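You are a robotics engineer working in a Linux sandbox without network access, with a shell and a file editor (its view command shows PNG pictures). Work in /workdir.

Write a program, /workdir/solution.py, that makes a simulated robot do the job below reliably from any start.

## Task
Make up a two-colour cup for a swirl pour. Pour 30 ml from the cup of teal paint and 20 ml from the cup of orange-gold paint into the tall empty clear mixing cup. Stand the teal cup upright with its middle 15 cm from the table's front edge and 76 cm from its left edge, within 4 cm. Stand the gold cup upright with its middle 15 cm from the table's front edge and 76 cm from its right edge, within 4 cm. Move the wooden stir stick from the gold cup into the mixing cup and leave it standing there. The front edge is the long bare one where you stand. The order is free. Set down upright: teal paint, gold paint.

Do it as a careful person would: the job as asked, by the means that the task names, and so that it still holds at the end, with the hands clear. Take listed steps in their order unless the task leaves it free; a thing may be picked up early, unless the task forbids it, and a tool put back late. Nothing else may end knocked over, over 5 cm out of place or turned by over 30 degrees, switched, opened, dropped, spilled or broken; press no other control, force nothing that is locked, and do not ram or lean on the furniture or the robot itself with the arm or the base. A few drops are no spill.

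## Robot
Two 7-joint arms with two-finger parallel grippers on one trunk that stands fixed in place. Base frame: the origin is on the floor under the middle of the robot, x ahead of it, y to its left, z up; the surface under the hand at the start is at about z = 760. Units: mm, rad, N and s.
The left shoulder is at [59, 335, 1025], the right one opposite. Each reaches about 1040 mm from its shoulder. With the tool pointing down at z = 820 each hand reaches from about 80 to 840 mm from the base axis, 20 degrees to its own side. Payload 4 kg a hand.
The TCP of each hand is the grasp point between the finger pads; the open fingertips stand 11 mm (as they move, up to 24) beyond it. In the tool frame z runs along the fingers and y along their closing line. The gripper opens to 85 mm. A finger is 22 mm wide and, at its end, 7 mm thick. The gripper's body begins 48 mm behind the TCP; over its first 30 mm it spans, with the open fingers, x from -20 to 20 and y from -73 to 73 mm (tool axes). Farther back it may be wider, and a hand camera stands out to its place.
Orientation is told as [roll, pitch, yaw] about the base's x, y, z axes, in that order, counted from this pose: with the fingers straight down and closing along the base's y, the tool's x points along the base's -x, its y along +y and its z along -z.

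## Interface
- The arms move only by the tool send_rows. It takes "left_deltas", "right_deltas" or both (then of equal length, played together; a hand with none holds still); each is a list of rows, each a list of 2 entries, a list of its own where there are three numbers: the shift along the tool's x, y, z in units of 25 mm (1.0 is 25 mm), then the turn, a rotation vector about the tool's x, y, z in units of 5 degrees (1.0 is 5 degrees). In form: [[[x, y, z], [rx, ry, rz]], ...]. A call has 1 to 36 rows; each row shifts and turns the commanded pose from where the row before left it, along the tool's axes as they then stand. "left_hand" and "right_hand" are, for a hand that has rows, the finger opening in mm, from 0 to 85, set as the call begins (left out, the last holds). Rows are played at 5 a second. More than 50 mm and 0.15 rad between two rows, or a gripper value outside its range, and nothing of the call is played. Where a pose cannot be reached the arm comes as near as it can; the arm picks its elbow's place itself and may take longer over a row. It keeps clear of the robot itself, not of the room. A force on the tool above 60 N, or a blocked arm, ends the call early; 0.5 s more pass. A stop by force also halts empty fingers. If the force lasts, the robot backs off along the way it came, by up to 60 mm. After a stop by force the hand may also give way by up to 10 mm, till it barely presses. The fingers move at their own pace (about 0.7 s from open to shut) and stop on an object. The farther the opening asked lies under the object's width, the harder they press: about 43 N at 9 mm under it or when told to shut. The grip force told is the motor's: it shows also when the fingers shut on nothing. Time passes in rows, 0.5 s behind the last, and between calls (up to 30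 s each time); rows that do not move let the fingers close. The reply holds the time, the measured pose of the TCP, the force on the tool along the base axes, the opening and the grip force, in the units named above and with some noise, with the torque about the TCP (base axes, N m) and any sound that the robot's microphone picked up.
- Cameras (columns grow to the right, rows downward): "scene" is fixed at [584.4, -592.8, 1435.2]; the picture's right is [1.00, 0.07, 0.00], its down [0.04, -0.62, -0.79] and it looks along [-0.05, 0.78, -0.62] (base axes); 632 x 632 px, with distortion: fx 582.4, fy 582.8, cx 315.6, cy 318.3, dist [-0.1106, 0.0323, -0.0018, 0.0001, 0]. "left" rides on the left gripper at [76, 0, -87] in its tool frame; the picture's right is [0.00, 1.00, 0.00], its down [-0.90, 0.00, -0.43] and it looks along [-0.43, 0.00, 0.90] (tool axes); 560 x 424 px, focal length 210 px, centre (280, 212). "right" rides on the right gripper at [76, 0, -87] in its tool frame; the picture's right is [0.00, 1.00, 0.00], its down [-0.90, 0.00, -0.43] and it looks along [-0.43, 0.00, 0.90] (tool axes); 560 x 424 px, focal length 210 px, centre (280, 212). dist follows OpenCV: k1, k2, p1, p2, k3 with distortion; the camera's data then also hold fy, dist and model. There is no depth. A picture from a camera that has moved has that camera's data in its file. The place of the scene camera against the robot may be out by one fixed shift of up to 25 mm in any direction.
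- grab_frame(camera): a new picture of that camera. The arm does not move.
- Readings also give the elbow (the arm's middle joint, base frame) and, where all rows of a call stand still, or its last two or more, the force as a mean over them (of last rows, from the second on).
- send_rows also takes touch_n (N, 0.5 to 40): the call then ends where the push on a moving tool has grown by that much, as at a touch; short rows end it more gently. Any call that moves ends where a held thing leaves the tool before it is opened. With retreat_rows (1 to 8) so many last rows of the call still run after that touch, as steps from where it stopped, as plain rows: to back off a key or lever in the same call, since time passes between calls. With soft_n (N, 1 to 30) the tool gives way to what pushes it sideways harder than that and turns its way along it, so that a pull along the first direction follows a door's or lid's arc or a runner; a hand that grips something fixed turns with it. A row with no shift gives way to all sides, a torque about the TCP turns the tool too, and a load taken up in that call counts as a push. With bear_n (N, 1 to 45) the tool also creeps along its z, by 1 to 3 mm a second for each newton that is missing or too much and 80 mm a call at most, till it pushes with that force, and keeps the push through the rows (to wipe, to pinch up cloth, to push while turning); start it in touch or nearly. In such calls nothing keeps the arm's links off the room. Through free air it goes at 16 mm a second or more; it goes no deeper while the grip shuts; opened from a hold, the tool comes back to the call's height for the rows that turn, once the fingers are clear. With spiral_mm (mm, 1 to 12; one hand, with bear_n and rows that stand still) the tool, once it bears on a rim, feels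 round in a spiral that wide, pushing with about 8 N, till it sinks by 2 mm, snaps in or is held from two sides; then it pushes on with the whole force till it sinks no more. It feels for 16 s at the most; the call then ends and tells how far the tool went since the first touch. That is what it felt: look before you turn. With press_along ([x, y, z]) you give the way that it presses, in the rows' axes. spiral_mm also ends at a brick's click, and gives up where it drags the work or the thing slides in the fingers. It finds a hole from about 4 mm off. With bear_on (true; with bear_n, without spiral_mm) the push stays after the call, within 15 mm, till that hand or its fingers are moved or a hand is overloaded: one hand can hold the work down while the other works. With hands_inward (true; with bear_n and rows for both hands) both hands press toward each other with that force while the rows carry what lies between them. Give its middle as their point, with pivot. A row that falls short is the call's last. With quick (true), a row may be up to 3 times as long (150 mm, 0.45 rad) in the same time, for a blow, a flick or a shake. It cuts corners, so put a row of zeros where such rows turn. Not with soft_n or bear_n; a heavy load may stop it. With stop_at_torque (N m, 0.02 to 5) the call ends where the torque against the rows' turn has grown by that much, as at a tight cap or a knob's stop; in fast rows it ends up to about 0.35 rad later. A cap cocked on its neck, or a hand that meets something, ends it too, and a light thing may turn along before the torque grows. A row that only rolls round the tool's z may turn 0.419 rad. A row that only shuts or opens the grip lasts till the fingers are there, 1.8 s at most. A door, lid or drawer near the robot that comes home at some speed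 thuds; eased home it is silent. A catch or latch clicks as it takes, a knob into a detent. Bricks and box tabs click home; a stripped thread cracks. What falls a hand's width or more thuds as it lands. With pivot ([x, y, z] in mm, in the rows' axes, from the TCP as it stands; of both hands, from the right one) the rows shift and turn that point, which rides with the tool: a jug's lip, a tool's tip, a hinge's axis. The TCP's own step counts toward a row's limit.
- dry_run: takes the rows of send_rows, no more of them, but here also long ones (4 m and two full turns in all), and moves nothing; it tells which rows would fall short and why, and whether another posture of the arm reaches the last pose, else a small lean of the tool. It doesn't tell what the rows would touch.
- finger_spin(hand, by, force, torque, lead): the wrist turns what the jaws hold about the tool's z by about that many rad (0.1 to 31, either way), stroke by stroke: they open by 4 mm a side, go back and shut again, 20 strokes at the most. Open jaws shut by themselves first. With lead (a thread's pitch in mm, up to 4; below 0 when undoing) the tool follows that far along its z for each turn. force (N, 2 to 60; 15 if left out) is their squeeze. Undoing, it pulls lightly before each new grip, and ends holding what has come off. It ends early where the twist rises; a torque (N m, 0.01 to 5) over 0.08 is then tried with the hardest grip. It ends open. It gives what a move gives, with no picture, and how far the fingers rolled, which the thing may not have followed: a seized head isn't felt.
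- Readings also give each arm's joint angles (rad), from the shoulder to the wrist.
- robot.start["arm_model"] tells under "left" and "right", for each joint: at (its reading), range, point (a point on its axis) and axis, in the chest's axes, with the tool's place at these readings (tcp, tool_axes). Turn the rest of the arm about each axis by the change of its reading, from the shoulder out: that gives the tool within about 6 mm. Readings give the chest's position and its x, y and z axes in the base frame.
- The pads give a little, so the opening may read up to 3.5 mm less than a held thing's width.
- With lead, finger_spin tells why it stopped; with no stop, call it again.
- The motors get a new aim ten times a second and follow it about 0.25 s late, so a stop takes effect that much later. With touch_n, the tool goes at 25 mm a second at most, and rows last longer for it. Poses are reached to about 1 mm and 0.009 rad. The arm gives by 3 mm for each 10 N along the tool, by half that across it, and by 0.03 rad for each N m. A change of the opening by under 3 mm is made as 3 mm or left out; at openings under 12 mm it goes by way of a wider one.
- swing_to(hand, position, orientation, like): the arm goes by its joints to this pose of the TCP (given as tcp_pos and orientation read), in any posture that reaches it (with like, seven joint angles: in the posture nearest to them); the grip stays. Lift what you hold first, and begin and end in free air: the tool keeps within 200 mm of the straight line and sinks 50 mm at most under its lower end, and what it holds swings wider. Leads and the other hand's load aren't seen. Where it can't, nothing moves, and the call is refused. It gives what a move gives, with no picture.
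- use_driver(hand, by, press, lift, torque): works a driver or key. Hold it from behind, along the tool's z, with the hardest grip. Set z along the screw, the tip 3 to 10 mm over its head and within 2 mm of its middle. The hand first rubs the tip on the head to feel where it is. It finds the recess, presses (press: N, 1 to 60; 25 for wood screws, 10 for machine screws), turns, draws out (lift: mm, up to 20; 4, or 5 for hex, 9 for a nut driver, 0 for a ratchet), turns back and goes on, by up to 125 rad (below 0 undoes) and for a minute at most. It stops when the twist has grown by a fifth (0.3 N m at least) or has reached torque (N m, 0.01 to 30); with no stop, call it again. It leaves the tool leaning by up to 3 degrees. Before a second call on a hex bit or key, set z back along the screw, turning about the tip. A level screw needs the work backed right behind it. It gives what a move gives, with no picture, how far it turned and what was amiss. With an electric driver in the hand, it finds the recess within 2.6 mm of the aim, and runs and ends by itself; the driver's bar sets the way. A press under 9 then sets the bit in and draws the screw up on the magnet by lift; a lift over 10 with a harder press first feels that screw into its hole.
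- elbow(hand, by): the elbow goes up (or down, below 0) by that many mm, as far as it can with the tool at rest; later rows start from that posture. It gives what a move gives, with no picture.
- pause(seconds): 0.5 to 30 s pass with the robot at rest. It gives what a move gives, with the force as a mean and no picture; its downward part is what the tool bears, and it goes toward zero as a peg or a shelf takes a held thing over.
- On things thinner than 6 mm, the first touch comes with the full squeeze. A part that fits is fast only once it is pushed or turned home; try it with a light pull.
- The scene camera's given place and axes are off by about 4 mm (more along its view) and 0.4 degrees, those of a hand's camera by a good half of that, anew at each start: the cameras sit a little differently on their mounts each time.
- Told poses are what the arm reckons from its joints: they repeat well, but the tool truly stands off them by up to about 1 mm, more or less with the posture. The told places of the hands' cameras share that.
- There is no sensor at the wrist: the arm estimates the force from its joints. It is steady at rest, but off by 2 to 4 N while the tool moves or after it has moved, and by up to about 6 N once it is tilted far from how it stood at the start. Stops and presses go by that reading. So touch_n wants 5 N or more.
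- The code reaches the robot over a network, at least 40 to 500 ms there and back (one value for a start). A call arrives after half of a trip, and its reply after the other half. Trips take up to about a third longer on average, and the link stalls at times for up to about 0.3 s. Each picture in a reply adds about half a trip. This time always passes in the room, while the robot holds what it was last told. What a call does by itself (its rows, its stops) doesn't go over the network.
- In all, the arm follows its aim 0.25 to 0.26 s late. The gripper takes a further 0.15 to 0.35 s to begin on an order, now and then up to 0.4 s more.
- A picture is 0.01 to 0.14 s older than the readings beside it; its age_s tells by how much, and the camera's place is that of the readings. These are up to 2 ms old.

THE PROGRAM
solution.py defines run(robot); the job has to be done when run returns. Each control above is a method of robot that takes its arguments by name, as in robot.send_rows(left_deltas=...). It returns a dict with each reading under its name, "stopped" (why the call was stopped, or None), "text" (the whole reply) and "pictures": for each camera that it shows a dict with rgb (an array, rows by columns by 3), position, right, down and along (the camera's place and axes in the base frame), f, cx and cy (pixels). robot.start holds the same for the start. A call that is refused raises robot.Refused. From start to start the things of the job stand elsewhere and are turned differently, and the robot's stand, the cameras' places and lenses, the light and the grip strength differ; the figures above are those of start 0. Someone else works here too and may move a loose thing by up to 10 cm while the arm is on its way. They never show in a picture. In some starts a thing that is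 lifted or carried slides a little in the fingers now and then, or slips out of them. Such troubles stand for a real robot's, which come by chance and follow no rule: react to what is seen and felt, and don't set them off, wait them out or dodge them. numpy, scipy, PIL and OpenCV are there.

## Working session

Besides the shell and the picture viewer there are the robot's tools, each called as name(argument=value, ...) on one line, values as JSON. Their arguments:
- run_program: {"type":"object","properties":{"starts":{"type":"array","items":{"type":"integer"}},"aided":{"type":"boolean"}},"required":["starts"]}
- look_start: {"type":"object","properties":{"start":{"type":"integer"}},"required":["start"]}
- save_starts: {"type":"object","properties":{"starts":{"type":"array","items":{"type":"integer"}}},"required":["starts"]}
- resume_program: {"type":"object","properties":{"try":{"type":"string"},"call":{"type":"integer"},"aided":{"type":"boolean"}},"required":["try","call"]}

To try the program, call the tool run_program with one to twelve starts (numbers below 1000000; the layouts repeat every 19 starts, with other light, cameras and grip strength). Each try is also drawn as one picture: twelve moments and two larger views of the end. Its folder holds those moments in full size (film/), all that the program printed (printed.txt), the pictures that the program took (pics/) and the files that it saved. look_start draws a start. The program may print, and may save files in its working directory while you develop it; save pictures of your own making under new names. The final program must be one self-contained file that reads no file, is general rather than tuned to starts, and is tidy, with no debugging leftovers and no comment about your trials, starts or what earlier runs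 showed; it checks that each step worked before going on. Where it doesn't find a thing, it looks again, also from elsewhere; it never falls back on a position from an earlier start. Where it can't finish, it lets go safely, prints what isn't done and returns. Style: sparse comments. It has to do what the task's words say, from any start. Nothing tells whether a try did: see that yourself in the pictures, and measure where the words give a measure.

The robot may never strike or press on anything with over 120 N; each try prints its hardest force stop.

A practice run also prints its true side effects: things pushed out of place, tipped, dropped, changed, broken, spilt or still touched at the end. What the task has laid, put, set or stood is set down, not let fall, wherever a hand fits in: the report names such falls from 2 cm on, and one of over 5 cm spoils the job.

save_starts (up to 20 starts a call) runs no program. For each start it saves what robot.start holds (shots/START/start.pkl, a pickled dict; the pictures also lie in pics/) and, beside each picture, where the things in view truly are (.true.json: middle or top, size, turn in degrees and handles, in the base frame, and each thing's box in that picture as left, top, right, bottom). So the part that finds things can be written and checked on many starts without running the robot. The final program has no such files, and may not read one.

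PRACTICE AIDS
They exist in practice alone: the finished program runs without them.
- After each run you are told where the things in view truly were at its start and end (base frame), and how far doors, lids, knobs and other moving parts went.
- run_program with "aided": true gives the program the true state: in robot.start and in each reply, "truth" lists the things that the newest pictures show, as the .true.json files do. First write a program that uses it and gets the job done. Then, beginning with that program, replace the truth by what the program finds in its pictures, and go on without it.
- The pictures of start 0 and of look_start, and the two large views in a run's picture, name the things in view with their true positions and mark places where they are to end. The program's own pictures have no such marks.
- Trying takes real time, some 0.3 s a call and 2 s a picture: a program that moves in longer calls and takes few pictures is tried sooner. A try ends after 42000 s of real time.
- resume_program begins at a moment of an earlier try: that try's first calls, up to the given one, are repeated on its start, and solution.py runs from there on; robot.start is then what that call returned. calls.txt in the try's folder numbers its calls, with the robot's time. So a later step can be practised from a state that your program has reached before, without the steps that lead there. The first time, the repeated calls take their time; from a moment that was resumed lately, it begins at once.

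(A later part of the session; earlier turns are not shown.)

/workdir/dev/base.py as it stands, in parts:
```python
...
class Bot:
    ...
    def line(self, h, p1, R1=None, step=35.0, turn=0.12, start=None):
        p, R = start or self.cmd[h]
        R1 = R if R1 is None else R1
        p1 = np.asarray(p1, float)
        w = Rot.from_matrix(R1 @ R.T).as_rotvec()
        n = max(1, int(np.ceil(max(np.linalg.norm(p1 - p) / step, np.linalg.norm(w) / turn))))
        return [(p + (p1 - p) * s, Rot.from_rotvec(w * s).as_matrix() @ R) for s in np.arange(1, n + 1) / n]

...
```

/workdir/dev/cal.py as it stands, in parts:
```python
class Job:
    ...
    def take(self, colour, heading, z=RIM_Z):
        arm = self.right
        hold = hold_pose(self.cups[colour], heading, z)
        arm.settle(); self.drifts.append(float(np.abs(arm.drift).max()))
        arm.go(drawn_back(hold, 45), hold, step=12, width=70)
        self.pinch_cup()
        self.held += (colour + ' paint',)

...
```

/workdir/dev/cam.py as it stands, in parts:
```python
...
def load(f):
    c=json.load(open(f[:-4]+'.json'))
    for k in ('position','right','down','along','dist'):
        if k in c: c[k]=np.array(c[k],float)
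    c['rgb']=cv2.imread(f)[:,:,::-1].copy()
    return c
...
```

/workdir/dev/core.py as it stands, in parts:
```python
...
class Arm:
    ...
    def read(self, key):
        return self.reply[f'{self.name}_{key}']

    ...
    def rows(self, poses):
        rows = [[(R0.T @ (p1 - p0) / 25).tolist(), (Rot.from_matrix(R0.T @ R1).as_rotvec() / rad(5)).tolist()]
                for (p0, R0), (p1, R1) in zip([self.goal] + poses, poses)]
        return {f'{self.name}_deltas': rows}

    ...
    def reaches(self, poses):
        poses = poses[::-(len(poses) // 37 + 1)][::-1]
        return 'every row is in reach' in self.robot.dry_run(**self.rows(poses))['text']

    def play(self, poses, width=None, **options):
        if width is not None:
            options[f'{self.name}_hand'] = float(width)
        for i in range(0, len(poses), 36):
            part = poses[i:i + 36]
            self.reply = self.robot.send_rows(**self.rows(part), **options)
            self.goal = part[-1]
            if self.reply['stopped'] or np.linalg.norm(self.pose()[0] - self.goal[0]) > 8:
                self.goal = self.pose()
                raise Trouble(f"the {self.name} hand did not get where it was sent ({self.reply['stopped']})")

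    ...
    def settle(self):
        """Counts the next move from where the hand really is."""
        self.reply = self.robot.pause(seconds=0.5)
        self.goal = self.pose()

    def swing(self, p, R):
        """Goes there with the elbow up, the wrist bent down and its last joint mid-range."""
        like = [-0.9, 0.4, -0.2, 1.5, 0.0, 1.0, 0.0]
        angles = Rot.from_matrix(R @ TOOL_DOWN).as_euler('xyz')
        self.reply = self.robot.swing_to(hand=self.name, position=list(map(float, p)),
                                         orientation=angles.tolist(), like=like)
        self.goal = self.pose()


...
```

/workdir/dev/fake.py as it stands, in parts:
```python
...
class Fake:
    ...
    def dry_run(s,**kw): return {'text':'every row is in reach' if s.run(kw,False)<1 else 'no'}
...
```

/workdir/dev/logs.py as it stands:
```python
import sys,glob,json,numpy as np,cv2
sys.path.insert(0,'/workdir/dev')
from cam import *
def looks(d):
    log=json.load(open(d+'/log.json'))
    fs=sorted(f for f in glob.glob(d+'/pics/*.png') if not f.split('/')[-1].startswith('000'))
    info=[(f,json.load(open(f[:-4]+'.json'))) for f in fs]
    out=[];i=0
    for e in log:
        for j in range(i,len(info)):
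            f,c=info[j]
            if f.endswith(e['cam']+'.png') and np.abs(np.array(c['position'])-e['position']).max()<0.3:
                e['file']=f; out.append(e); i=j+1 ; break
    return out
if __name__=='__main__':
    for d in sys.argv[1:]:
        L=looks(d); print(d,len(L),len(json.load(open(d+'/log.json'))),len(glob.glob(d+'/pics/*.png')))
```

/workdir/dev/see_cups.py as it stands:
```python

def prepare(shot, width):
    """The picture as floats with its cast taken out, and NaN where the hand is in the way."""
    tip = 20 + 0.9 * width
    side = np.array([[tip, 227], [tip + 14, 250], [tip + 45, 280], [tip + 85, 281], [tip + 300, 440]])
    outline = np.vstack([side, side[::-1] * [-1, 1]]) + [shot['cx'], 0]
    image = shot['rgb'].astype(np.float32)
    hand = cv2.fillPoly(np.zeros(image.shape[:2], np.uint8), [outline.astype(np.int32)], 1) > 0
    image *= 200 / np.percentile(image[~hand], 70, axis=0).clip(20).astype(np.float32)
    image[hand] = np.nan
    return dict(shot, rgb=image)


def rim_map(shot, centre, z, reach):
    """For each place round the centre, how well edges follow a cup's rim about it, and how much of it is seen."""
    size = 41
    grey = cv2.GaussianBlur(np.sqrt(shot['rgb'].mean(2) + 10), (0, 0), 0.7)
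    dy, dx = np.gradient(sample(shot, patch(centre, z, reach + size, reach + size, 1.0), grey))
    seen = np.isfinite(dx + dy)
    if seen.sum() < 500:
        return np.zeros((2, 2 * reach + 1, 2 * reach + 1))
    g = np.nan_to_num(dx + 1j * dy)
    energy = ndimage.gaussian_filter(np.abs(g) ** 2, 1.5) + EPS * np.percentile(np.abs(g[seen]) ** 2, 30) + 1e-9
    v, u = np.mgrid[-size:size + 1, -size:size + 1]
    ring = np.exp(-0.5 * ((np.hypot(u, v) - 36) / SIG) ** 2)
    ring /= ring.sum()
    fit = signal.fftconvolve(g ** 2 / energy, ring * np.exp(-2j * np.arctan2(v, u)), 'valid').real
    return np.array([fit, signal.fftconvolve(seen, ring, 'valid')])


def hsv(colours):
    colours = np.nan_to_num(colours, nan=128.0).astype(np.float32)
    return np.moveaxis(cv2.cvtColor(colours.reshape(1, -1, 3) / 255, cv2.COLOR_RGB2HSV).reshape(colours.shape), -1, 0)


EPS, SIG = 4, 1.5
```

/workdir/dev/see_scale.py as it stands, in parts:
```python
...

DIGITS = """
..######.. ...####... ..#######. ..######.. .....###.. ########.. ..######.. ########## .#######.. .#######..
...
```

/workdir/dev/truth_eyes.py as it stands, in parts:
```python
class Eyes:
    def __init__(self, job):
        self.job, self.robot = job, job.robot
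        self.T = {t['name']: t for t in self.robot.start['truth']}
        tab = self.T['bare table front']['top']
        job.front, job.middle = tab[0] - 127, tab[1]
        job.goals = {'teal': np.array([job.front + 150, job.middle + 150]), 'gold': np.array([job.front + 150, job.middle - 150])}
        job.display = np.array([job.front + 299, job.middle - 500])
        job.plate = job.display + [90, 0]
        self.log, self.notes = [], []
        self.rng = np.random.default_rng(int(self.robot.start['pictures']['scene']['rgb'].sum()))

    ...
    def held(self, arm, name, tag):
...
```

```bash
cd /workdir; mkdir -p dev/v1 src; cp dev/core.py dev/job.py dev/truth_eyes.py dev/see_*.py dev/v1/
cat > src/a_core.py <<'E'
"""Makes up a two-colour cup for a swirl pour.

A cup is held by a pinch on its wall, since it would dent in a grip from both sides. The paint is
dosed by weight: its cup is stood on the kitchen scale before and after each pour. The left hand
holds the cup's stir stick meanwhile. Lengths are in mm and angles in degrees, in the base frame.
"""
import contextlib
import itertools

import cv2
import numpy as np
from scipy import ndimage, signal
from scipy.spatial.transform import Rotation as Rot

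rad = np.radians
UP = np.array([0.0, 0.0, 1.0])
TOOL_DOWN = np.diag([-1.0, 1.0, -1.0])

MILLILITRES = {'teal': 30.0, 'gold': 20.0}
DENSITY = 1.1
FROM_FRONT, FROM_SIDE = 150.0, 760.0

TABLE_Z, SCALE_Z = 761.0, 780.0
CUP_HEIGHT, RIM_R, TAPER = 88.0, 36.5, 7.5
JUG_HEIGHT, JUG_R = 121.0, 60.0
STICK_LENGTH, STICK_LEAN = 150.0, 30.5
POUR_SLANT, STRADDLE, CARRY_HEIGHT = 15.0, 22.0, 16.0

# Outlines as heights and radii; a stick may lean out of its cup to any side.
BARE_CUP = [762, 846, 847, 850], [23.5, 34.5, 36.5, 36.5]
STICK_CUP = [762, 846, 847, 852, 896], [23.5, 34.5, 36.5, 38, 62]
JUG = [762, 882], [44, 61]


class Trouble(Exception):
    pass


# Geometry. A pose is the TCP's place and a matrix whose columns are the tool's axes.

def level(azimuth):
    return np.array([np.cos(rad(azimuth)), np.sin(rad(azimuth)), 0.0])


def bearing(v):
    return float(np.degrees(np.arctan2(v[1], v[0])))


def apart(a, b):
    return np.linalg.norm(np.subtract(a, b), axis=-1)


def at(xy, z):
    return np.array([xy[0], xy[1], z], float)


def turn(axis, degrees):
    return Rot.from_rotvec(np.multiply(axis, rad(degrees))).as_matrix()


def tool_axes(x, z):
    return np.column_stack([x, np.cross(z, x), z])


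def aim(heading, dip):
    """The fingers along a heading, dipped below level, with the camera on top."""
    return turn(level(heading + 90), dip) @ tool_axes(UP, level(heading))


def shifted(pose, by):
    return pose[0] + by, pose[1]


def backed(pose, by):
    return shifted(pose, -pose[1][:, 2] * by)


def between(poses, step, angle):
    """The poses after the first, filled in so that no step is longer than asked."""
    out = []
    for (p0, R0), (p1, R1) in zip(poses, poses[1:]):
        w = Rot.from_matrix(R1 @ R0.T).as_rotvec()
        n = max(1, int(np.ceil(max(apart(p0, p1) / step, np.linalg.norm(w) / rad(angle)) - 1e-6)))
        s = np.arange(1, n + 1)[:, None] / n
        out += zip(p0 + s * (p1 - p0), Rot.from_rotvec(s * w).as_matrix() @ R0)
    return out


def wall_pinch(slant):
    """The hand on the wall opposite the lip, in the cup's frame; the slant's sign is the camera's side."""
    down, side = turn([0, 1, 0], -TAPER) @ -UP, np.array([0.0, np.sign(slant), 0.0])
    c, s = np.cos(rad(slant)), np.sin(rad(abs(slant)))
    return np.array([-35.0, 0, 0]) + down * 6 - side * 7 * s, tool_axes(side * c - down * s, down * c + side * s)


def hold_pose(rim, way, slant=POUR_SLANT, tilt=0.0):
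    """The hand on a cup whose rim has its middle there and its lip that way."""
    cup = turn(level(way + 90), tilt) @ turn(UP, way)
    p, R = wall_pinch(slant)
    return rim + cup @ p, cup @ R


def way_out(hold, way):
    """Up along the cup's wall, and then back to where the camera sees the whole rim."""
    rise = UP - level(way) * np.tan(rad(TAPER))
    view = UP * 95 - level(bearing(hold[1][:, 0])) * 32
    return [shifted(hold, by) for by in (rise * 40, rise * 75, view)]


def pour_pose(rim, way, tilt):
    """The lip over the middle of another cup, as low as that one's rim allows."""
    lip = rim + UP * np.interp(tilt, [35, 50, 60, 70], [79, 41, 31, 25])
    return hold_pose(lip - turn(level(way + 90), tilt) @ level(way) * RIM_R, way, tilt=tilt)


def pour_tilt(grams, remaining):
    """The tilt, held for 3.6 s, that brings a cup of paint down to the remaining weight."""
    return 124.34 - 13.325 * np.log(max(remaining, 18)) + 0.469 * np.log(grams - remaining)


def stick_axes(azimuth, lean):
    """Columns: across the blade, through it, and along it towards its top."""
    return tool_axes(level(azimuth - 90), turn(level(azimuth + 90), lean) @ UP)


def stick_foot(rim, azimuth):
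    return rim - UP * 83 - level(azimuth) * 18.5


def stick_points(rim, azimuth, along, across):
    """Points on the blade of a stick that leans on a cup's rim."""
    along, across = np.meshgrid(along, across)
    return stick_foot(rim, azimuth) + np.dstack([across, 0 * across, along]) @ stick_axes(azimuth, STICK_LEAN).T


def stick_pose(foot, azimuth, lean, side, slant):
    """The pads on the faces of a stick's top; the fingers slant within the blade's plane."""
    across, _, along = stick_axes(azimuth, lean).T
    c, s = np.cos(rad(slant)), np.sin(rad(slant))
    return foot + along * (STICK_LENGTH - 4), tool_axes(across * side * c + along * s, across * side * s - along * c)


def hand_spheres(width, slant=None):
    """The hand, and a cup held at that slant, as spheres (x, y, z, radius) in the tool's frame."""
    j, tip = width / 2, np.interp(width, [0, 30, 64, 85], [24, 22.5, 17, 11])
    links = (j + 10, 48), (j + 22, 54), (j / 2 + 44, 76), (60, 100)
    half = [(x, j + 4, tip - d, 5) for x in (-6, 6) for d in (5, 14, 23, 32)]
    half += [(x, y, tip - d, 10) for x in (-5, 5) for y, d in links]
    half += [(0, 0, z, 41) for z in range(-100, -270, -28)]
    half += [(0, 0, -290, 56), (0, 0, -325, 56), (85, 0, -101, 22), (56, 28, -154, 26), (-38, 0, -103, 24)]
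    spheres = np.vstack([half, np.multiply(half, [1, -1, 1, 1])])
    if slant is None:
        return spheres
    p, R = wall_pinch(slant)
    rings = (4, 30.5), (30, 27), (56, 23), (82, 19)
    cup = [(*R.T @ (level(a) * r - UP * d - p), 6) for d, r in rings for a in range(0, 360, 20)]
    return np.vstack([spheres, cup])


def clearance(poses, spheres, obstacles):
    points = np.array([p + spheres[:, :3] @ R.T for p, R in poses])
    gap = np.inf
    for xy, (heights, radii) in obstacles:
        beside = apart(points[..., :2], xy) - np.interp(points[..., 2], heights, radii)
        above = points[..., 2] - heights[-1]
        gap = min(gap, (np.hypot(beside.clip(0), above.clip(0)) - spheres[:, 3]).min())
    return gap


def route(start, end, obstacles):
    """Points of a short way for a cup across the table, with one bend, well clear of what stands there."""
    bends = (start + end) / 2 + np.array(list(itertools.product(range(-300, 61, 30), range(-300, 301, 30))))
    s = np.linspace(0, 1, 30)[:, None, None]
    ways = np.concatenate([start + s * (bends - start), bends + s * (end - bends)])
    gaps = np.min([apart(ways, xy) - np.interp(850, *outline) for xy, outline in obstacles], 0) - RIM_R
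    steps = apart(ways[1:], ways[:-1])
    best = (steps * (1 + ((35 - gaps[1:]).clip(0) / 12) ** 2)).sum(0).argmin()
    along = np.r_[0, np.cumsum(steps[:, best])]
    marks = np.linspace(0, along[-1], int(along[-1] / 28) + 2)
    return np.column_stack([np.interp(marks, along, ways[:, best, k]) for k in (0, 1)])
E
python3 - <<'E'
dig=open('/workdir/dev/see_scale.py').read().split('DIGITS = ')[1].split('\n\n\ndef')[0]
open('/workdir/src/b_see.py','w').write('''

# Seeing

DIGITS = '''+dig+'''


def prepare(shot, width):
    """The picture as floats with its colour cast taken out, and NaN where the hand is in the way."""
    side = np.array([[0, 227], [14, 250], [45, 280], [85, 281], [300, 440]]) + [20 + 0.9 * width, 0]
    outline = np.vstack([side, side[::-1] * [-1, 1]]) + [shot['cx'], 0]
    image = shot['rgb'].astype(np.float32)
    hand = cv2.fillPoly(np.zeros(image.shape[:2], np.uint8), [outline.astype(np.int32)], 1) > 0
    image *= 200 / np.percentile(image[~hand], 70, axis=0).clip(20)
    image[hand] = np.nan
    return {'rgb': image, **{k: np.asarray(shot[k], float) for k in ('position', 'right', 'down', 'along', 'f', 'cx', 'cy')}}


def sample(shot, points, image=None):
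    """What the picture, or an image made from it, shows at these points; NaN where they are not seen."""
    image = shot['rgb'] if image is None else image
    q = points - shot['position']
    depth = (q @ shot['along']).clip(1e-3)
    maps = [(shot[middle] + shot['f'] * (q @ shot[axis]) / depth).clip(-9, 9999).astype(np.float32).reshape(-1, q.shape[-2])
            for middle, axis in (('cx', 'right'), ('cy', 'down'))]
    values = cv2.remap(image, *maps, cv2.INTER_LINEAR, borderMode=cv2.BORDER_CONSTANT, borderValue=[np.nan] * 4)
    return values.reshape(q.shape[:-1] + image.shape[2:])


def patch(centre, z, ahead, across, step=1.0, heading=0.0):
    """Level points round a centre, laid out as seen from above with the heading at the top."""
    a, b = np.meshgrid(np.arange(ahead, -ahead - 1e-6, -step), np.arange(across, -across - 1e-6, -step), indexing='ij')
    return at(centre, z) + a[..., None] * level(heading) + b[..., None] * level(heading + 90)


def hsv(colours):
    row = np.nan_to_num(colours, nan=128.0).astype(np.float32).reshape(1, -1, 3) / 255
    return np.moveaxis(cv2.cvtColor(row, cv2.COLOR_RGB2HSV).reshape(colours.shape), -1, 0)


def find_corner(shot, side):
    """The table's front corner on that side, where its top stands out from the floor along two edges."""
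    grey = np.log(shot['rgb'].mean(2) + 10)
    best = 0.17, None
    for heading in range(-12, 13, 3):
        points = patch(shot['position'][:2] + [-120, 200 * side], TABLE_Z, 380, 380, 2, heading)[::-1, ::side]
        top = sample(shot, points, grey)
        edges = []
        for across, along in ((0, 1), (1, 0)):
            step = np.nan_to_num(np.roll(top, -2, across) - np.roll(top, 2, across)).clip(-0.4, 0.4)
            edge = ndimage.uniform_filter1d(step, 50, along, mode='constant')
            edges.append(np.roll(edge, -25, along) - np.roll(edge, 25, along).clip(0))
        score = ndimage.gaussian_filter(np.minimum(*edges), 1)
        if score.max() > best[0]:
            best = score.max(), points.reshape(-1, 3)[score.argmax(), :2]
    return best[1]


def ring_fit(shot, centre, z, reach, radius):
    """For each place round the centre, how well edges follow a level ring about it, and how much of it is seen."""
    size = int(radius) + 5
    grey = cv2.GaussianBlur(np.sqrt(shot['rgb'].mean(2) + 10), (0, 0), 0.7)
    dv, du = np.gradient(sample(shot, patch(centre, z, reach + size, reach + size), grey))
    seen = np.isfinite(du + dv)
    if not seen.any():
        return np.zeros((2, 2 * reach + 1, 2 * reach + 1))
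    slope = np.nan_to_num(du + 1j * dv)
    grain = np.percentile(np.abs(slope[seen]) ** 2, 30) + 1e-9
    edges = slope ** 2 / (ndimage.gaussian_filter(np.abs(slope) ** 2, 1.5) + 4 * grain)
    v, u = np.mgrid[-size:size + 1, -size:size + 1]
    ring = np.exp(-0.5 * ((np.hypot(u, v) - radius) / 1.5) ** 2)
    ring /= ring.sum()
    fit = signal.fftconvolve(edges, ring * np.exp(-2j * np.arctan2(v, u)), 'valid').real
    return np.array([fit, signal.fftconvolve(seen, ring, 'valid')])


def find_rims(shots, centre, z, reach, least, radius=RIM_R - 0.5, spacing=30):
    """Scores and middles of the rims at that height round a centre, best first."""
    fits, seen = np.swapaxes([ring_fit(shot, centre, z, reach, radius) for shot in shots], 0, 1)
    if len(shots) > 1:
        fits = ndimage.gaussian_filter(ndimage.grey_dilation(fits, (1, 3, 3)), (0, 1, 1))
    score = fits.sum(0) / seen.sum(0).clip(0.7 * min(len(shots), 2))
    peaks = (score == ndimage.maximum_filter(score, 2 * spacing + 1)) & (score > least)
    return sorted(zip(score[peaks], patch(centre, z, reach, reach)[peaks][:, :2]), key=lambda rim: -rim[0])


def content(shots, rim):
    """What is in a cup: 'teal', 'gold', 'other' or 'nothing'."""
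    body = np.array([patch(rim, rim[2] - depth, 12, 12, 3) for depth in (78, 70, 62)])
    hue, saturation, value = hsv(np.array([sample(shot, body) for shot in shots]))
    kinds = {'teal': (185 < hue) & (hue < 215) & (saturation > 0.55),
             'gold': (17 < hue) & (hue < 45) & (saturation > 0.7),
             'other': (saturation > 0.45) | (value < 0.35)}
    return next((kind for kind, hits in kinds.items() if hits.mean((1, 2, 3)).max() > 0.25), 'nothing')


def find_stick(shots, rim):
    """The azimuth of the wooden stick that leans out of a cup, or None."""
    azimuths = np.arange(-90, 270, 2)
    points = np.array([stick_points(rim, a, range(104, 146, 3), [-6, -3, 0, 3, 6, -15, -12, 12, 15]) for a in azimuths])
    hue, saturation, value = hsv(np.array([sample(shot, points) for shot in shots]))
    wood = (20 < hue) & (hue < 45) & (0.27 < saturation) & (saturation < 0.58) & (value > 0.3)
    score = wood[:, :, :5].mean((2, 3)) - wood[:, :, 5:].mean((2, 3))
    score = ndimage.gaussian_filter1d(score, 1.5, mode='wrap').max(0)
    return float(azimuths[score.argmax()]) if score.max() > 0.45 else None


def find_display(shot, near, reach, headings):
    """The middle and heading of the scale's display, a pale oblong in a black plate, or None."""
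    step = 1.0 if reach < 60 else 2.0
    inside = patch((0, 0), 0, 17, 36, step)
    model = ((np.abs(inside[..., 0]) < 12.2) & (np.abs(inside[..., 1]) < 30)).astype(np.float32)
    best = 0.75, None
    for heading in headings:
        points = patch(near, SCALE_Z + 1, reach + 17, reach + 36, step, heading)
        green = ndimage.grey_closing(np.nan_to_num(sample(shot, points)[..., 1]), int(5 / step) | 1)
        score = cv2.matchTemplate(green, model, cv2.TM_CCOEFF_NORMED)
        pale, dark = (cv2.matchTemplate(green, mask / mask.sum(), cv2.TM_CCORR) for mask in (model, 1 - model))
        score[pale < 1.8 * dark + 10] = 0
        i, j = np.unravel_index(score.argmax(), score.shape)
        if score[i, j] > best[0]:
            best = score[i, j], (points[i + model.shape[0] // 2, j + model.shape[1] // 2, :2], heading)
    return best[1]


def read_display(shot, centre, heading):
    """The number shown, or None where a digit is not plain."""
    ink = -np.nan_to_num(sample(shot, patch(centre, SCALE_Z + 1, 14, 32, 1 / 3, heading))[..., 1])
    ink = cv2.GaussianBlur(ink, (0, 0), 1.0)
    dots = np.array([[[c == '#' for c in word] for word in line.split()] for line in DIGITS.strip().split('\\n')])
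    glyphs = [np.kron(np.pad(dots[:, d], 1), np.ones((3, 3))).astype(np.float32) for d in range(10)]
    scores = np.array([cv2.matchTemplate(ink, cv2.GaussianBlur(g, (0, 0), 1.8), cv2.TM_CCOEFF_NORMED) for g in glyphs])
    for cells in ((16, 50, 84), (33, 67)):
        fits = np.array([scores[:, 5:21, x - 7:x + 8].max((1, 2)) for x in cells])
        second, first = np.sort(fits, axis=1).T[-2:]
        if first.min() > 0.8 and (first - second).min() > 0.03:
            return int(''.join(map(str, fits.argmax(1))))
    return None
''')
E
cat > src/c_arm.py <<'E'


class Arm:
    def __init__(self, robot, name):
        self.robot, self.name, self.side = robot, name, 1 if name == 'left' else -1
        self.shoulder = np.array([59.0, 335.0 * self.side, 1025.0])
        self.reply = robot.start
        self.goal = self.pose()

    def pose(self):
        turned = Rot.from_euler('xyz', self.reply[f'{self.name}_orientation']).as_matrix()
        return np.array(self.reply[f'{self.name}_tcp_pos'], float), turned @ TOOL_DOWN

    def width(self):
        return self.reply[f'{self.name}_width']

    def look(self):
        return prepare(self.robot.grab_frame(camera=self.name)['pictures'][self.name], self.width())

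    def rows(self, poses):
        rows = [[(R0.T @ (p1 - p0) / 25).tolist(), (Rot.from_matrix(R0.T @ R1).as_rotvec() / rad(5)).tolist()]
                for (p0, R0), (p1, R1) in zip([self.goal] + poses, poses)]
        return {f'{self.name}_deltas': rows}

    def spans(self, poses):
        """A quick test of reach, by the wrist's distance from the shoulder."""
        return all(260 < apart(backed(pose, 310)[0], self.shoulder) < 724 for pose in poses)

    def reaches(self, poses):
        with contextlib.suppress(self.robot.Refused):
            some = poses[::-(len(poses) // 37 + 1)][::-1]
            return 'every row is in reach' in self.robot.dry_run(**self.rows(some))['text']
        return False

    def send(self, control, **arguments):
        try:
            self.reply = control(**arguments)
        except self.robot.Refused as refusal:
            raise Trouble(f'a move of the {self.name} hand was refused ({refusal})') from refusal

    def play(self, poses, width=None, **options):
        if width is not None:
            options[f'{self.name}_hand'] = float(width)
        for i in range(0, len(poses), 36):
            part = poses[i:i + 36]
            self.send(self.robot.send_rows, **self.rows(part), **options)
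            self.goal = part[-1]
            if self.reply['stopped'] or apart(self.pose()[0], self.goal[0]) > 8:
                self.goal = self.pose()
                raise Trouble(f"the {self.name} hand did not arrive ({self.reply['stopped'] or 'out of reach'})")

    def go(self, *poses, step=35.0, angle=7.0, **options):
        self.play(between([self.goal, *poses], step, angle), **options)

    def lower(self, pose):
        """Goes there gently, or only as far as a touch."""
        with contextlib.suppress(Trouble):
            self.go(pose, step=2.5, touch_n=6.0)

    def grip(self, width):
        for _ in range(3):
            with contextlib.suppress(Trouble):
                return self.play([self.goal] * 2, width)

    def settle(self):
        """Counts the next move from where the hand really is."""
        self.send(self.robot.pause, seconds=0.5)
        self.goal = self.pose()

    def swing(self, p, R):
        """Goes there with the elbow up and out, and the wrist's joints mid-range."""
        self.send(self.robot.swing_to, hand=self.name, position=list(map(float, p)),
                  orientation=Rot.from_matrix(R @ TOOL_DOWN).as_euler('xyz').tolist(),
                  like=[-0.9, 0.4, -0.2, 1.5, 0.0, 1.0, 0.0])
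        self.goal = self.pose()
E
cat > src/d_job.py <<'E'


class Job:
    def __init__(self, robot):
        self.left, self.right = Arm(robot, 'left'), Arm(robot, 'right')
        self.front = self.goals = None      # the middle of the table's front edge; where the paint cups belong
        self.display = self.plate = None    # the display's middle and heading; the spot to weigh on
        self.cups, self.others = {}, []     # places by name; places and outlines of the bystanders
        self.sticks = {}                    # by cup, the azimuth that its stick leans to
        self.held = None                    # arm, name, way and slant of the cup in hand
        self.stick_grip = None              # azimuth, side and slant of the stick in the left hand
        self.poured = dict.fromkeys(MILLILITRES, 0.0)

    # Where things are

    def rim(self, xy):
        on_scale = np.all(np.abs(xy - self.plate) < [100, 75])
        return at(xy, (SCALE_Z if on_scale else TABLE_Z) + CUP_HEIGHT)

    def obstacles(self, without=None):
        return self.others + [(xy, STICK_CUP if name in self.sticks else BARE_CUP)
                              for name, xy in self.cups.items() if name != without]

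    def measure_table(self):
        corners = []
        for arm in (self.left, self.right):
            for x, y in ((470, 700), (380, 620), (560, 780), (560, 600), (380, 800)):
                arm.swing([x, y * arm.side, 1040], aim(75 * arm.side, 60))
                if (corner := find_corner(arm.look(), arm.side)) is not None:
                    corners.append(corner)
                    break
            else:
                raise Trouble(f"the table's {arm.name} corner was not found")
        left, right = corners
        leftward, ahead = (level(bearing(left - right) - a)[:2] for a in (0, 90))
        self.front = (left + right) / 2
        self.goals = {'teal': left - leftward * FROM_SIDE + ahead * FROM_FRONT,
                      'gold': right + leftward * FROM_SIDE + ahead * FROM_FRONT}
        self.park(self.left)

    def find_scale(self):
        for x, y in itertools.product((170, 260), (-480, -380, -600, -150, 100)):
            self.right.go((at(self.front + [x, y], 1020), aim(0, 62)), width=0)
            shot = self.right.look()
            if (rough := find_display(shot, shot['position'], 200, range(-30, 31, 6))) and self.fix_scale(shot, *rough):
                return
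        raise Trouble('the scale was not found')

    def fix_scale(self, shot, near, heading):
        if found := find_display(shot, near, 14, heading + np.arange(-4, 5)):
            self.display = found
            self.plate = found[0] + level(found[1])[:2] * 90
        return bool(found)

    def sweep(self, centre):
        """Three pictures of a place from different sides."""
        shots = []
        for offset, heading in (([-150, -140], 15), ([-190, -40], 0), ([-150, 60], 0)):
            self.right.go((at(centre + offset, 1020), aim(heading, 62)), width=0)
            shots.append(self.right.look())
        return shots

    def survey(self):
        centre, shots = self.front + [380, 0], []
        for offset in ([20, 0], [-70, 110], [60, -110], [-150, 0]):
            shots += self.sweep(centre + offset)
            jugs = find_rims(shots, centre, TABLE_Z + JUG_HEIGHT, 420, 0.42, JUG_R)
            self.cups, self.others = {}, [(xy, JUG) for _, xy in jugs]
            for _, xy in find_rims(shots, centre, TABLE_Z + CUP_HEIGHT, 420, 0.42):
                if any(apart(xy, other) < 65 for other, _ in self.obstacles()):
                    continue
                kind = content(shots, self.rim(xy))
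                name = 'mixing' if kind == 'nothing' else kind
                if name == 'other' or name in self.cups:
                    self.others.append((xy, STICK_CUP))
                else:
                    self.cups[name] = xy
            leans = {name: find_stick(shots, self.rim(xy)) for name, xy in self.cups.items() if name != 'mixing'}
            self.sticks = {name: azimuth for name, azimuth in leans.items() if azimuth is not None}
            if len(self.cups) == 3 and len(self.sticks) == 2:
                break
        self.park(self.right)
        if missing := {'teal', 'gold', 'mixing'} - set(self.cups):
            raise Trouble(f"the {' and the '.join(sorted(missing))} cup was not found")

    def search(self, name):
        """Finds a cup again, near where it last was."""
        last, shots = self.cups[name], []
        for offset in ([0, 0], [60, 70], [-30, -90]):
            shots += self.sweep(last + offset)
            found = []
            for z in (TABLE_Z + CUP_HEIGHT, SCALE_Z + CUP_HEIGHT):
                for score, xy in find_rims(shots, last, z, 150, 0.42):
                    if self.rim(xy)[2] == z and all(apart(xy, other) > 60 for other, _ in self.obstacles(name)):
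                        kind = content(shots, self.rim(xy))
                        if name in (kind, 'mixing'):
                            found.append((score + (apart(xy, last) < 12) - (kind == 'other') / 4, xy))
            if found:
                self.cups[name] = max(found, key=lambda f: f[0])[1]
                if (azimuth := find_stick(shots, self.rim(self.cups[name]))) is not None:
                    self.sticks[name] = azimuth
                return
        raise Trouble(f'the {name} cup was not found again')

    def confirm(self, shot, name, within, least=0.45):
        """Where the picture shows a cup's rim, if that is near enough to where it should be."""
        xy = self.cups[name]
        rims = find_rims([shot], xy, self.rim(xy)[2], 45, least, spacing=4)
        for score, found in rims:
            if apart(found, xy) <= within and score > 0.85 * rims[0][0]:
                return found
        raise Trouble(f'the {name} cup is not where it was')

    # Moving the cups

    def park(self, arm):
        p, R = arm.goal
        arm.go((at(p, max(p[2], 940)), R), (at([520, self.front[1] + 420 * arm.side], 985), aim(-10 * arm.side, 70)))

    def carry_poses(self, name, end, way, end_way, slant):
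        points = route(self.cups[name], end, self.obstacles(name))
        floors = np.interp(apart(points, self.plate), [170, 215], [SCALE_Z, TABLE_Z])
        ways = np.linspace(way, end_way, len(points))
        return [hold_pose(at(xy, z + CUP_HEIGHT + CARRY_HEIGHT), w, slant) for xy, z, w in zip(points, floors, ways)]

    def plan_pinch(self, arm, name, end):
        """The first grip with room to go in by the cup's wall and to carry it on."""
        xy, around = self.cups[name], self.obstacles(name)
        grips, stick = [(way, POUR_SLANT) for way in (-65, -50, -80, -35, -100, -20, -120, 0)], []
        if name in self.sticks:
            away = bearing(xy - arm.shoulder[:2])
            grips = [(away + np.sign(slant) * way, slant) for slant in np.array([-15, -28, 15, 28]) * arm.side
                     for way in (-35, -20, -50, -5, -65, 10, -80, 25)]
            points = stick_points(self.rim(xy), self.sticks[name], range(40, 151, 10), (-6, 0, 6))
            stick = [(p[:2], ([TABLE_Z, p[2]], [2, 2])) for p in points.reshape(-1, 3)]
        for gap, (way, slant) in itertools.product((6, 2), grips):
            hold = hold_pose(self.rim(xy), way, slant)
            down = between([*way_out(hold, way)[::-1], hold], 8, 8)
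            if not arm.spans(down) or clearance(down, hand_spheres(STRADDLE), around + stick) < gap:
                continue
            for end_way in way - np.sign(slant) * np.array([0, 35, 70]):
                carry = self.carry_poses(name, end, way, end_way, slant)
                if (arm.spans(carry + way_out(carry[-1], end_way))
                        and clearance(carry, hand_spheres(5, slant), around) >= gap
                        and arm.reaches([down[0], hold] + carry)):
                    return way, slant, end_way
        raise Trouble(f'there is no room to take the {name} cup')

    def holds_cup(self):
        return self.held is not None and 3 < self.held[0].width() < 11

    def take_cup(self, arm, name, end):
        way, slant, end_way = self.plan_pinch(arm, name, end)
        arm.go(way_out(hold_pose(self.rim(self.cups[name]), way, slant), way)[-1], width=STRADDLE)
        self.cups[name] = self.confirm(arm.look(), name, 12)
        hold = hold_pose(self.rim(self.cups[name]), way, slant)
        low, high, _ = way_out(hold, way)
        arm.settle()
        arm.go(high, low, step=18)
        self.confirm(arm.look(), name, 6, least=0.33)
        arm.go(hold, step=5, touch_n=8.0)
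        arm.grip(0)
        self.held = arm, name, way, slant
        if not self.holds_cup():
            raise Trouble(f'the fingers missed the wall of the {name} cup')
        return end_way

    def carry(self, end, end_way):
        arm, name, way, slant = self.held
        poses = self.carry_poses(name, end, way, end_way, slant)
        try:
            arm.go(poses[0], step=4)
            if self.holds_cup():
                arm.go(*poses[1:])
            if not self.holds_cup():
                raise Trouble(f'the {name} cup slipped out')
        except Trouble:
            self.retrace(poses)
            raise
        self.cups[name], self.held = end, (arm, name, end_way, slant)
        if name in self.sticks:
            self.sticks[name] += end_way - way

    def retrace(self, poses):
        """Brings the cup back to the first of these poses or, if it has left the hand, notes where."""
        arm, name, _, slant = self.held
        p, R = arm.pose()
        if self.holds_cup():
            nearest = np.argmin([apart(p, q) for q, _ in poses])
            arm.go(*poses[nearest::-1], step=22, angle=5)
        else:
            grip, axes = wall_pinch(slant)
            self.cups[name] = (p - R @ axes.T @ grip)[:2]

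    def let_go(self):
        arm, name, way, slant = self.held
        if self.holds_cup():
            arm.settle()
            arm.lower(hold_pose(self.rim(self.cups[name]), way, slant))
            arm.grip(STRADDLE)
        self.held = None
        arm.go(*way_out(arm.goal, way), step=14)

    def move_cup(self, arm, name, end, end_way=None):
        planned = end_way if self.held else self.take_cup(arm, name, end)
        self.carry(end, planned if end_way is None else end_way)
        self.let_go()
        self.cups[name] = self.confirm(arm.look(), name, 35)

    def place(self, name):
        """Stands a paint cup where it belongs."""
        arm = self.left if name == 'teal' and name in self.sticks else self.right
        for _ in range(3):
            if apart(self.cups[name], self.goals[name]) < 18:
                return self.park(arm)
            self.move_cup(arm, name, self.goals[name])
        raise Trouble(f'the {name} cup does not stay in its place')

    # The sticks

    def workable(self, poses, width, without=None):
        path = between([self.left.goal, *poses], 20, 8)
        return (self.left.spans(path[2:] + poses) and self.left.reaches(poses)
                and clearance(path[1:] + poses, hand_spheres(width), self.obstacles(without)) >= 5)

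    def view_stick(self, name):
        """Looks into a cup from above, and tells whether a stick stands in it."""
        self.sticks.pop(name, None)
        for offset, heading in (([-70, 20], -10), ([-40, 90], -50)):
            self.left.go((at(self.cups[name] + offset, 980), aim(heading, 70)), width=26)
            shot = self.left.look()
            self.cups[name] = self.confirm(shot, name, 14)
            if (azimuth := find_stick([shot], self.rim(self.cups[name]))) is not None:
                self.sticks[name] = azimuth
                return True
        return False

    def holds_stick(self):
        return self.stick_grip is not None and self.left.width() > 0.7

    def draw_stick(self, name):
        if self.stick_grip:
            return
        if not self.view_stick(name):
            raise Trouble(f'no stick is seen in the {name} cup')
        arm, rim, azimuth = self.left, self.rim(self.cups[name]), self.sticks[name]
        for side, slant in itertools.product((1, -1), (0, 20, -20, 40, -40)):
            pinch = stick_pose(stick_foot(rim, azimuth), azimuth, STICK_LEAN, side, slant)
            out = stick_pose(rim + UP * 20, azimuth, 20, side, slant)
            if self.workable([backed(pinch, 50), pinch, out], 26, name):
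                break
        else:
            raise Trouble(f'there is no room to take the stick from the {name} cup')
        arm.go(backed(pinch, 50), step=25)
        self.confirm(arm.look(), name, 12, least=0.33)
        arm.settle()
        arm.go(pinch, step=5, touch_n=8.0)
        arm.grip(0)
        if not 0.7 < arm.width() < 4:
            raise Trouble(f'the fingers missed the stick in the {name} cup')
        arm.go(shifted(pinch, UP * 8), step=4)
        arm.go(out, step=15)
        if arm.width() < 0.7:
            raise Trouble(f'the stick slipped back into the {name} cup')
        del self.sticks[name]
        self.stick_grip = azimuth, side, slant
        self.hold_stick_aside()

    def hold_stick_aside(self):
        azimuth, side, slant = self.stick_grip
        foot = at(self.front + [230, 370], TABLE_Z + CUP_HEIGHT + 20)
        for azimuth in (azimuth, 90, 45, 135, 0, 180, -45):
            aside = stick_pose(foot, azimuth, 20, side, slant)
            up = at(self.left.goal[0], max(self.left.goal[0][2], aside[0][2])), self.left.goal[1]
            if self.workable([up, aside], 2):
                return self.left.go(up, aside, step=30)
        raise Trouble('there is no room to hold the stick aside')

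    def stand_stick(self, name):
        if self.stick_grip:
            self.insert_stick(name)
        if not self.view_stick(name):
            raise Trouble(f'no stick is seen standing in the {name} cup')
        self.park(self.left)

    def insert_stick(self, name):
        arm, (first, side, slant) = self.left, self.stick_grip

        def poses(azimuth):
            foot = self.rim(self.cups[name]) - level(azimuth) * 11
            return [stick_pose(foot + UP * height, azimuth, 24, side, slant) for height in (20, -64, -83)]

        turns = first + np.array([0, 30, -30, 60, -60, 90, -90])
        azimuth = next((a for a in turns if self.workable(poses(a), 2, name)), None)
        if azimuth is None:
            raise Trouble(f'there is no room to stand the stick in the {name} cup')
        arm.go(poses(azimuth)[0], step=30)
        self.cups[name] = self.confirm(arm.look(), name, 14, least=0.4)
        arm.settle()
        if not self.holds_stick():
            raise Trouble('the stick slipped out')
        arm.go(*poses(azimuth)[:2], step=15)
        arm.lower(poses(azimuth)[2])
        arm.grip(30)
        self.stick_grip = None
        arm.go(backed(arm.goal, 55), step=12)

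    def lay_stick_down(self):
        """The last resort for a stick that no cup will take."""
        _, side, slant = self.stick_grip
        foot = at(self.front + [150, 330], TABLE_Z)
        self.left.go(stick_pose(foot + UP * 110, 90, 20, side, slant), stick_pose(foot + UP * 15, 90, 65, side, slant), step=20)
        self.left.lower(shifted(self.left.goal, -UP * 18))
        self.left.grip(30)
        self.stick_grip = None
        self.left.go(backed(self.left.goal, 55), step=12)

    # Dosing

    def weigh(self, name):
        arm = self.right
        if self.held or apart(self.cups[name], self.plate) > 35:
            self.move_cup(arm, name, self.plate, -65)
        for heading, z in ((-25, 900), (-25, 850), (-55, 900), (0, 880)):
            arm.go((at(self.display[0] - level(heading)[:2] * 57, 935), aim(heading, 65)), width=60)
            arm.go((at(arm.goal[0], z), arm.goal[1]))
            readings = [read_display(shot, *self.display) for shot in (arm.look() for _ in range(3))
                        if self.fix_scale(shot, *self.display)]
            readings = [grams for grams in readings if grams]
            if len(readings) > 1 and np.ptp(readings) <= 1:
                arm.go((at(arm.goal[0], 940), arm.goal[1]))
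                return float(np.mean(readings))
        self.find_scale()
        raise Trouble('the scale could not be read')

    def plan_pour(self):
        """Where to wait beside the mixing cup, the lip's way, and the poses from there up over it."""
        arm, name, way_now, _ = self.held
        rim = self.rim(self.cups['mixing'])
        for way, side in itertools.product((-100, -115, -85, -130), (-120, -150, -90, 180, 150, 120)):
            station = (rim + level(side) * 120)[:2]
            carry = self.carry_poses(name, station, way_now, way, POUR_SLANT)
            rise = [carry[-1], hold_pose(at(station, rim[2] + 101), way, tilt=20), pour_pose(rim, way, 35)]
            tip = [pour_pose(rim, way, tilt) for tilt in (50, 60, 70, 86)]
            path = carry + between(rise + tip, 15, 5)
            if (arm.spans(path) and clearance(path, hand_spheres(5, POUR_SLANT), self.obstacles(name)) >= 6
                    and arm.reaches(carry[::3] + rise + tip)):
                return station, way, rise
        raise Trouble('there is no room to pour')

    def pour(self, name, tilt):
        arm = self.right
        self.take_cup(arm, name, self.plate - [0, -150])
        station, way, rise = self.plan_pour()
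        self.carry(station, way)
        self.cups['mixing'] = self.confirm(arm.look(), 'mixing', 14, least=0.38)

        def tipped(*tilts):
            return [pour_pose(self.rim(self.cups['mixing']), way, t) for t in tilts]

        try:
            arm.go(*rise[1:], step=22, angle=5)
            self.confirm(arm.look(), 'mixing', 12, least=0.3)
            arm.settle()
            if not self.holds_cup():
                raise Trouble(f'the {name} cup slipped out')
            arm.go(*tipped(35, 50), step=15, angle=5)
            arm.play(tipped(*np.linspace(50, tilt, 11)[1:], *[tilt] * 18, *np.linspace(tilt, 45, 9)[1:]))
            arm.go(*tipped(35, 35, 35), step=22, angle=5)
        finally:
            self.retrace(between(rise[:1] + rise + tipped(50), 22, 5))

    def dose(self, name):
        full = grams = self.retry(self.weigh, name)
        remaining, steeper = full - MILLILITRES[name] * DENSITY, 0.0
        for _ in range(6):
            # The thick paint runs by some 3 g or not at all.
            if grams - remaining < 2.5:
                break
            tipped = self.attempt(self.pour, name, pour_tilt(grams, remaining) + steeper)
            before, grams = grams, self.retry(self.weigh, name)
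            steeper = min(steeper + 0.8, 3) if tipped and before - grams < 1 else steeper
            self.poured[name] = (full - grams) / DENSITY
        print(f'Poured {self.poured[name]:.1f} ml of {name} paint ({full:.0f} g before, {grams:.0f} g after).')

    # The whole job

    def free_hands(self):
        if self.held:
            self.let_go()
        if not self.holds_stick():
            self.stick_grip = None
        for arm in (self.left, self.right):
            if arm is self.left and self.stick_grip:
                self.hold_stick_aside()
            else:
                if arm.goal[0][2] < 930:
                    arm.grip(max(arm.width(), STRADDLE))
                    arm.go(backed(arm.goal, 45), step=12)
                self.park(arm)
                arm.swing(*arm.goal)

    def attempt(self, step, name, *arguments):
        """Tries a step; if it goes wrong, frees the hands and looks for the cups anew."""
        try:
            self.result = step(name, *arguments)
            return True
        except Trouble as trouble:
            print(f'Looking again: {trouble}.')
        self.free_hands()
        for cup in dict.fromkeys((name, 'mixing')):
            self.search(cup)
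        self.park(self.right)
        return False

    def retry(self, step, name):
        for _ in range(3):
            if self.attempt(step, name):
                return self.result
        return step(name)

    def add_colour(self, name, stick_into):
        try:
            self.retry(self.place, name)
            if name in self.sticks or name == 'gold':
                self.retry(self.draw_stick, name)
            self.dose(name)
            self.retry(self.place, name)
            if self.stick_grip:
                self.retry(self.stand_stick, stick_into)
        except Trouble as trouble:
            print(f'Giving up on the {name} paint: {trouble}.')
            self.free_hands()
            for cup in (stick_into, name):
                with contextlib.suppress(Trouble):
                    if self.stick_grip:
                        self.stand_stick(cup)
            if self.stick_grip:
                self.lay_stick_down()
            self.free_hands()

    def check_place(self, name):
        self.view_stick(name)
        self.park(self.left)
        if apart(self.cups[name], self.goals[name]) > 25:
            self.place(name)

    def undone(self):
        items = [f'pouring {ml:.0f} ml of {name} paint ({self.poured[name]:.0f} ml are in)'
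                 for name, ml in MILLILITRES.items() if abs(self.poured[name] - ml) > 0.15 * ml]
        items += [f'standing the {name} cup in its place' for name in MILLILITRES
                  if name not in self.cups or apart(self.cups[name], self.goals[name]) > 35]
        return items + ['standing the stick in the mixing cup'] * ('mixing' not in self.sticks)


def run(robot):
    job = Job(robot)
    try:
        job.measure_table()
        job.find_scale()
        job.survey()
        job.add_colour('teal', stick_into='teal')
        job.add_colour('gold', stick_into='mixing')
        for name in MILLILITRES:
            job.retry(job.check_place, name)
    except Trouble as trouble:
        print(f'Stopping: {trouble}.')
        with contextlib.suppress(Trouble):
            if job.front is not None:
                job.free_hands()
    undone = job.undone()
    print(f"Not done: {'; '.join(undone)}." if undone else 'The job is done.')
E
cat > src/z_dev.py <<'E'


# ---- development hooks
import sys as _sys, json as _json
_LOG, _T, _J = [], {}, []
def _look(self):
    r = self.robot.grab_frame(camera=self.name)
    _T.update({x['name']: x for x in r.get('truth') or []})
    f = _sys._getframe(1)
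    while f.f_code.co_name.startswith('<'): f = f.f_back
    _LOG.append(dict(cam=self.name, tag=f.f_code.co_name, line=f.f_lineno, name=f.f_locals.get('name'), clock=self.reply['clock'], position=list(map(float, r['pictures'][self.name]['position'])),
        seen=[x['name'] for x in r.get('truth') or []], truth={k: t for k, t in _T.items() if 'cup' in k or 'stick' in k or 'jug' in k or 'table' in k},
        cups={k: v.tolist() for k, v in _J[0].cups.items()}, sticks=dict(_J[0].sticks), width=self.width(), pose=[x.tolist() for x in self.pose()], joints=list(self.reply[self.name + '_joint angles'])))
    _json.dump(_LOG, open('log.json', 'w'))
    return prepare(r['pictures'][self.name], self.width())
Arm.look = _look
_init, _confirm = Job.__init__, Job.confirm
def _new_init(self, robot):
    _J.append(self); _init(self, robot); _T.update({x['name']: x for x in robot.start.get('truth') or []})
def _new_confirm(self, shot, name, within, least=0.45):
    _LOG[-1].update(confirm=[name, within, least, float(self.rim(self.cups[name])[2])]); _json.dump(_LOG, open('log.json', 'w'))
    return _confirm(self, shot, name, within, least)
Job.__init__, Job.confirm = _new_init, _new_confirm
E
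cat > dev/lib.py <<'E'
import sys,os,time,pickle; sys.path.insert(0,'/workdir/dev')
from logs import *
import cam
for f in ('a_core','b_see'): exec(open(f'/workdir/src/{f}.py').read())
def shot_of(e): return prepare(load(e['file']),e['width'])
def key(n): return 'empty mixing cup' if n.startswith('mix') else n+' paint cup'
def dirs(*pats): return [d for p in pats for d in sorted(glob.glob('/workdir/runs/'+p))]
np.set_printoptions(suppress=True,precision=2,linewidth=200)
E
cat > dev/t_sur2.py <<'E'
exec(open('/workdir/dev/lib.py').read())
for d in dirs('020_*','018_start14','018_start3'):
    A=looks(d); S=[shot_of(e) for e in A if e['tag']=='survey']; tab=np.array(A[0]['truth']['bare table front']['top'][:2])-[127,0]; c=tab+[380,0]
    out=[f'J{s:.2f}' for s,xy in find_rims(S,c,882,420,.42,JUG_R)]
    for s,xy in find_rims(S,c,849,420,.42):
        k=content(S,at(xy,849)); out.append(f'{k[:4]}{(xy-tab).astype(int)}{s:.2f}'+(f'/{find_stick(S,at(xy,849))}' if k in('teal','gold') else ''))
    print(d[-4:],*out, [find_corner(shot_of(e),1 if e['cam']=='left' else -1).round().tolist() for e in A if e['tag']=='corner'])
E
python3 dev/t_sur2.py
```

```text
art1 J0.53 othe[ 493 -131]0.75 othe[485 -38]0.73 othe[481 153]0.71 othe[486  54]0.67 noth[350  17]0.60 othe[478 254]0.56 noth[ 494 -264]0.47 [[343.0, 905.0], [342.0, -909.0]]
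rt10 J0.57 gold[ 493 -130]0.83/98.0 othe[486 -39]0.79 othe[487  54]0.71 teal[482 153]0.71/86.0 othe[479 254]0.69 noth[338   4]0.46 [[246.0, 858.0], [244.0, -954.0]]
t116 J0.59 gold[ 493 -129]0.77/98.0 othe[479 256]0.72 othe[487 -36]0.72 othe[488  57]0.69 teal[482 155]0.66/86.0 [[244.0, 859.0], [243.0, -956.0]]
rt15 J0.50 othe[488 -34]0.77 othe[489  59]0.72 gold[ 495 -125]0.71/98.0 othe[482 259]0.69 teal[484 158]0.62/86.0 [[241.0, 862.0], [244.0, -950.0]]
art2 J0.47 othe[483  59]0.73 teal[479 156]0.70/86.0 othe[482 -35]0.70 othe[476 257]0.64 gold[ 489 -123]0.61/96.0 [[245.0, 852.0], [233.0, -955.0]]
art4 J0.62 gold[ 494 -129]0.83/96.0 teal[481 157]0.73/84.0 othe[479 258]0.71 othe[486 -36]0.70 othe[486  58]0.68 noth[357  11]0.53 [[240.0, 906.0], [244.0, -910.0]]
art6 J0.55 othe[484 -36]0.68 othe[484 153]0.65 othe[489  54]0.59 noth[361  12]0.58 othe[ 495 -129]0.55 othe[481 256]0.53 [[343.0, 911.0], [343.0, -907.0]]
art9 J0.50 othe[ 495 -130]0.79 othe[487 -36]0.72 noth[333 -18]0.70 teal[482 157]0.69/90.0 othe[485  59]0.64 othe[478 259]0.60 [[288.0, 910.0], [290.0, -910.0]]
rt14 J0.58 othe[ 498 -133]0.77 othe[490 -39]0.77 othe[484 155]0.73 noth[361 -17]0.70 othe[490  56]0.68 othe[481 257]0.61 noth[ 502 -271]0.43 [[343.0, 908.0], [339.0, -913.0]]
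art3 J0.53 othe[487 -35]0.75 othe[ 495 -128]0.73 othe[484 160]0.70 othe[489  61]0.65 othe[483 262]0.58 noth[354  20]0.55 noth[ 504 -262]0.44 [[288.0, 910.0], [288.0, -903.0]]
```

```bash
cd /workdir; python3 - <<'E'
s=open('src/b_see.py').read()
s=s.replace("patch(rim, rim[2] - depth, 12, 12, 3) for depth in (78, 70, 62)","patch(rim, rim[2] - depth, 15, 15, 3) for depth in (72, 58, 44)").replace("hits.mean((1, 2, 3)).max() > 0.25","hits.mean((1, 2, 3)).max() > 0.15")
open('src/b_see.py','w').write(s)
s=open('src/d_job.py').read()
s=s.replace("for offset in ([20, 0], [-70, 110], [60, -110], [-150, 0]):","for offset in ([50, 20], [-50, 0], [110, -60], [-160, 0]):")
open('src/d_job.py','w').write(s)
E
python3 dev/t_sur2.py | cut -c1-190; cat > build.sh <<'E'
cd /workdir; cat src/a_core.py src/b_see.py src/c_arm.py src/d_job.py > solution.py; [ "$1" = dev ] && cat src/z_dev.py >> solution.py; python3 -c "import solution"
E
sh build.sh dev; python3 -m pyflakes solution.py 2>&1 | head
```

```text
art1 J0.53 gold[ 493 -131]0.75/96.0 othe[485 -38]0.73 teal[481 153]0.71/88.0 othe[486  54]0.67 noth[350  17]0.60 othe[478 254]0.56 noth[ 494 -264]0.47 [[343.0, 905.0], [342.0, -909.0]]
rt10 J0.57 gold[ 493 -130]0.83/98.0 othe[486 -39]0.79 othe[487  54]0.71 teal[482 153]0.71/86.0 othe[479 254]0.69 noth[338   4]0.46 [[246.0, 858.0], [244.0, -954.0]]
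t116 J0.59 gold[ 493 -129]0.77/98.0 othe[479 256]0.72 othe[487 -36]0.72 othe[488  57]0.69 teal[482 155]0.66/86.0 [[244.0, 859.0], [243.0, -956.0]]
rt15 J0.50 othe[488 -34]0.77 othe[489  59]0.72 gold[ 495 -125]0.71/98.0 othe[482 259]0.69 teal[484 158]0.62/86.0 [[241.0, 862.0], [244.0, -950.0]]
art2 J0.47 othe[483  59]0.73 teal[479 156]0.70/86.0 othe[482 -35]0.70 othe[476 257]0.64 gold[ 489 -123]0.61/96.0 [[245.0, 852.0], [233.0, -955.0]]
art4 J0.62 gold[ 494 -129]0.83/96.0 teal[481 157]0.73/84.0 othe[479 258]0.71 othe[486 -36]0.70 othe[486  58]0.68 noth[357  11]0.53 [[240.0, 906.0], [244.0, -910.0]]
art6 J0.55 othe[484 -36]0.68 teal[484 153]0.65/92.0 othe[489  54]0.59 noth[361  12]0.58 gold[ 495 -129]0.55/100.0 othe[481 256]0.53 [[343.0, 911.0], [343.0, -907.0]]
art9 J0.50 gold[ 495 -130]0.79/98.0 othe[487 -36]0.72 noth[333 -18]0.70 teal[482 157]0.69/90.0 othe[485  59]0.64 othe[478 259]0.60 [[288.0, 910.0], [290.0, -910.0]]
rt14 J0.58 othe[ 498 -133]0.77 othe[490 -39]0.77 othe[484 155]0.73 noth[361 -17]0.70 othe[490  56]0.68 othe[481 257]0.61 noth[ 502 -271]0.43 [[343.0, 908.0], [339.0, -913.0]]
art3 J0.53 othe[487 -35]0.75 gold[ 495 -128]0.73/98.0 teal[484 160]0.70/90.0 othe[489  61]0.65 othe[483 262]0.58 noth[354  20]0.55 noth[ 504 -262]0.44 [[288.0, 910.0], [288.0, -903.0]]
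python3.13: No module named pyflakes
```

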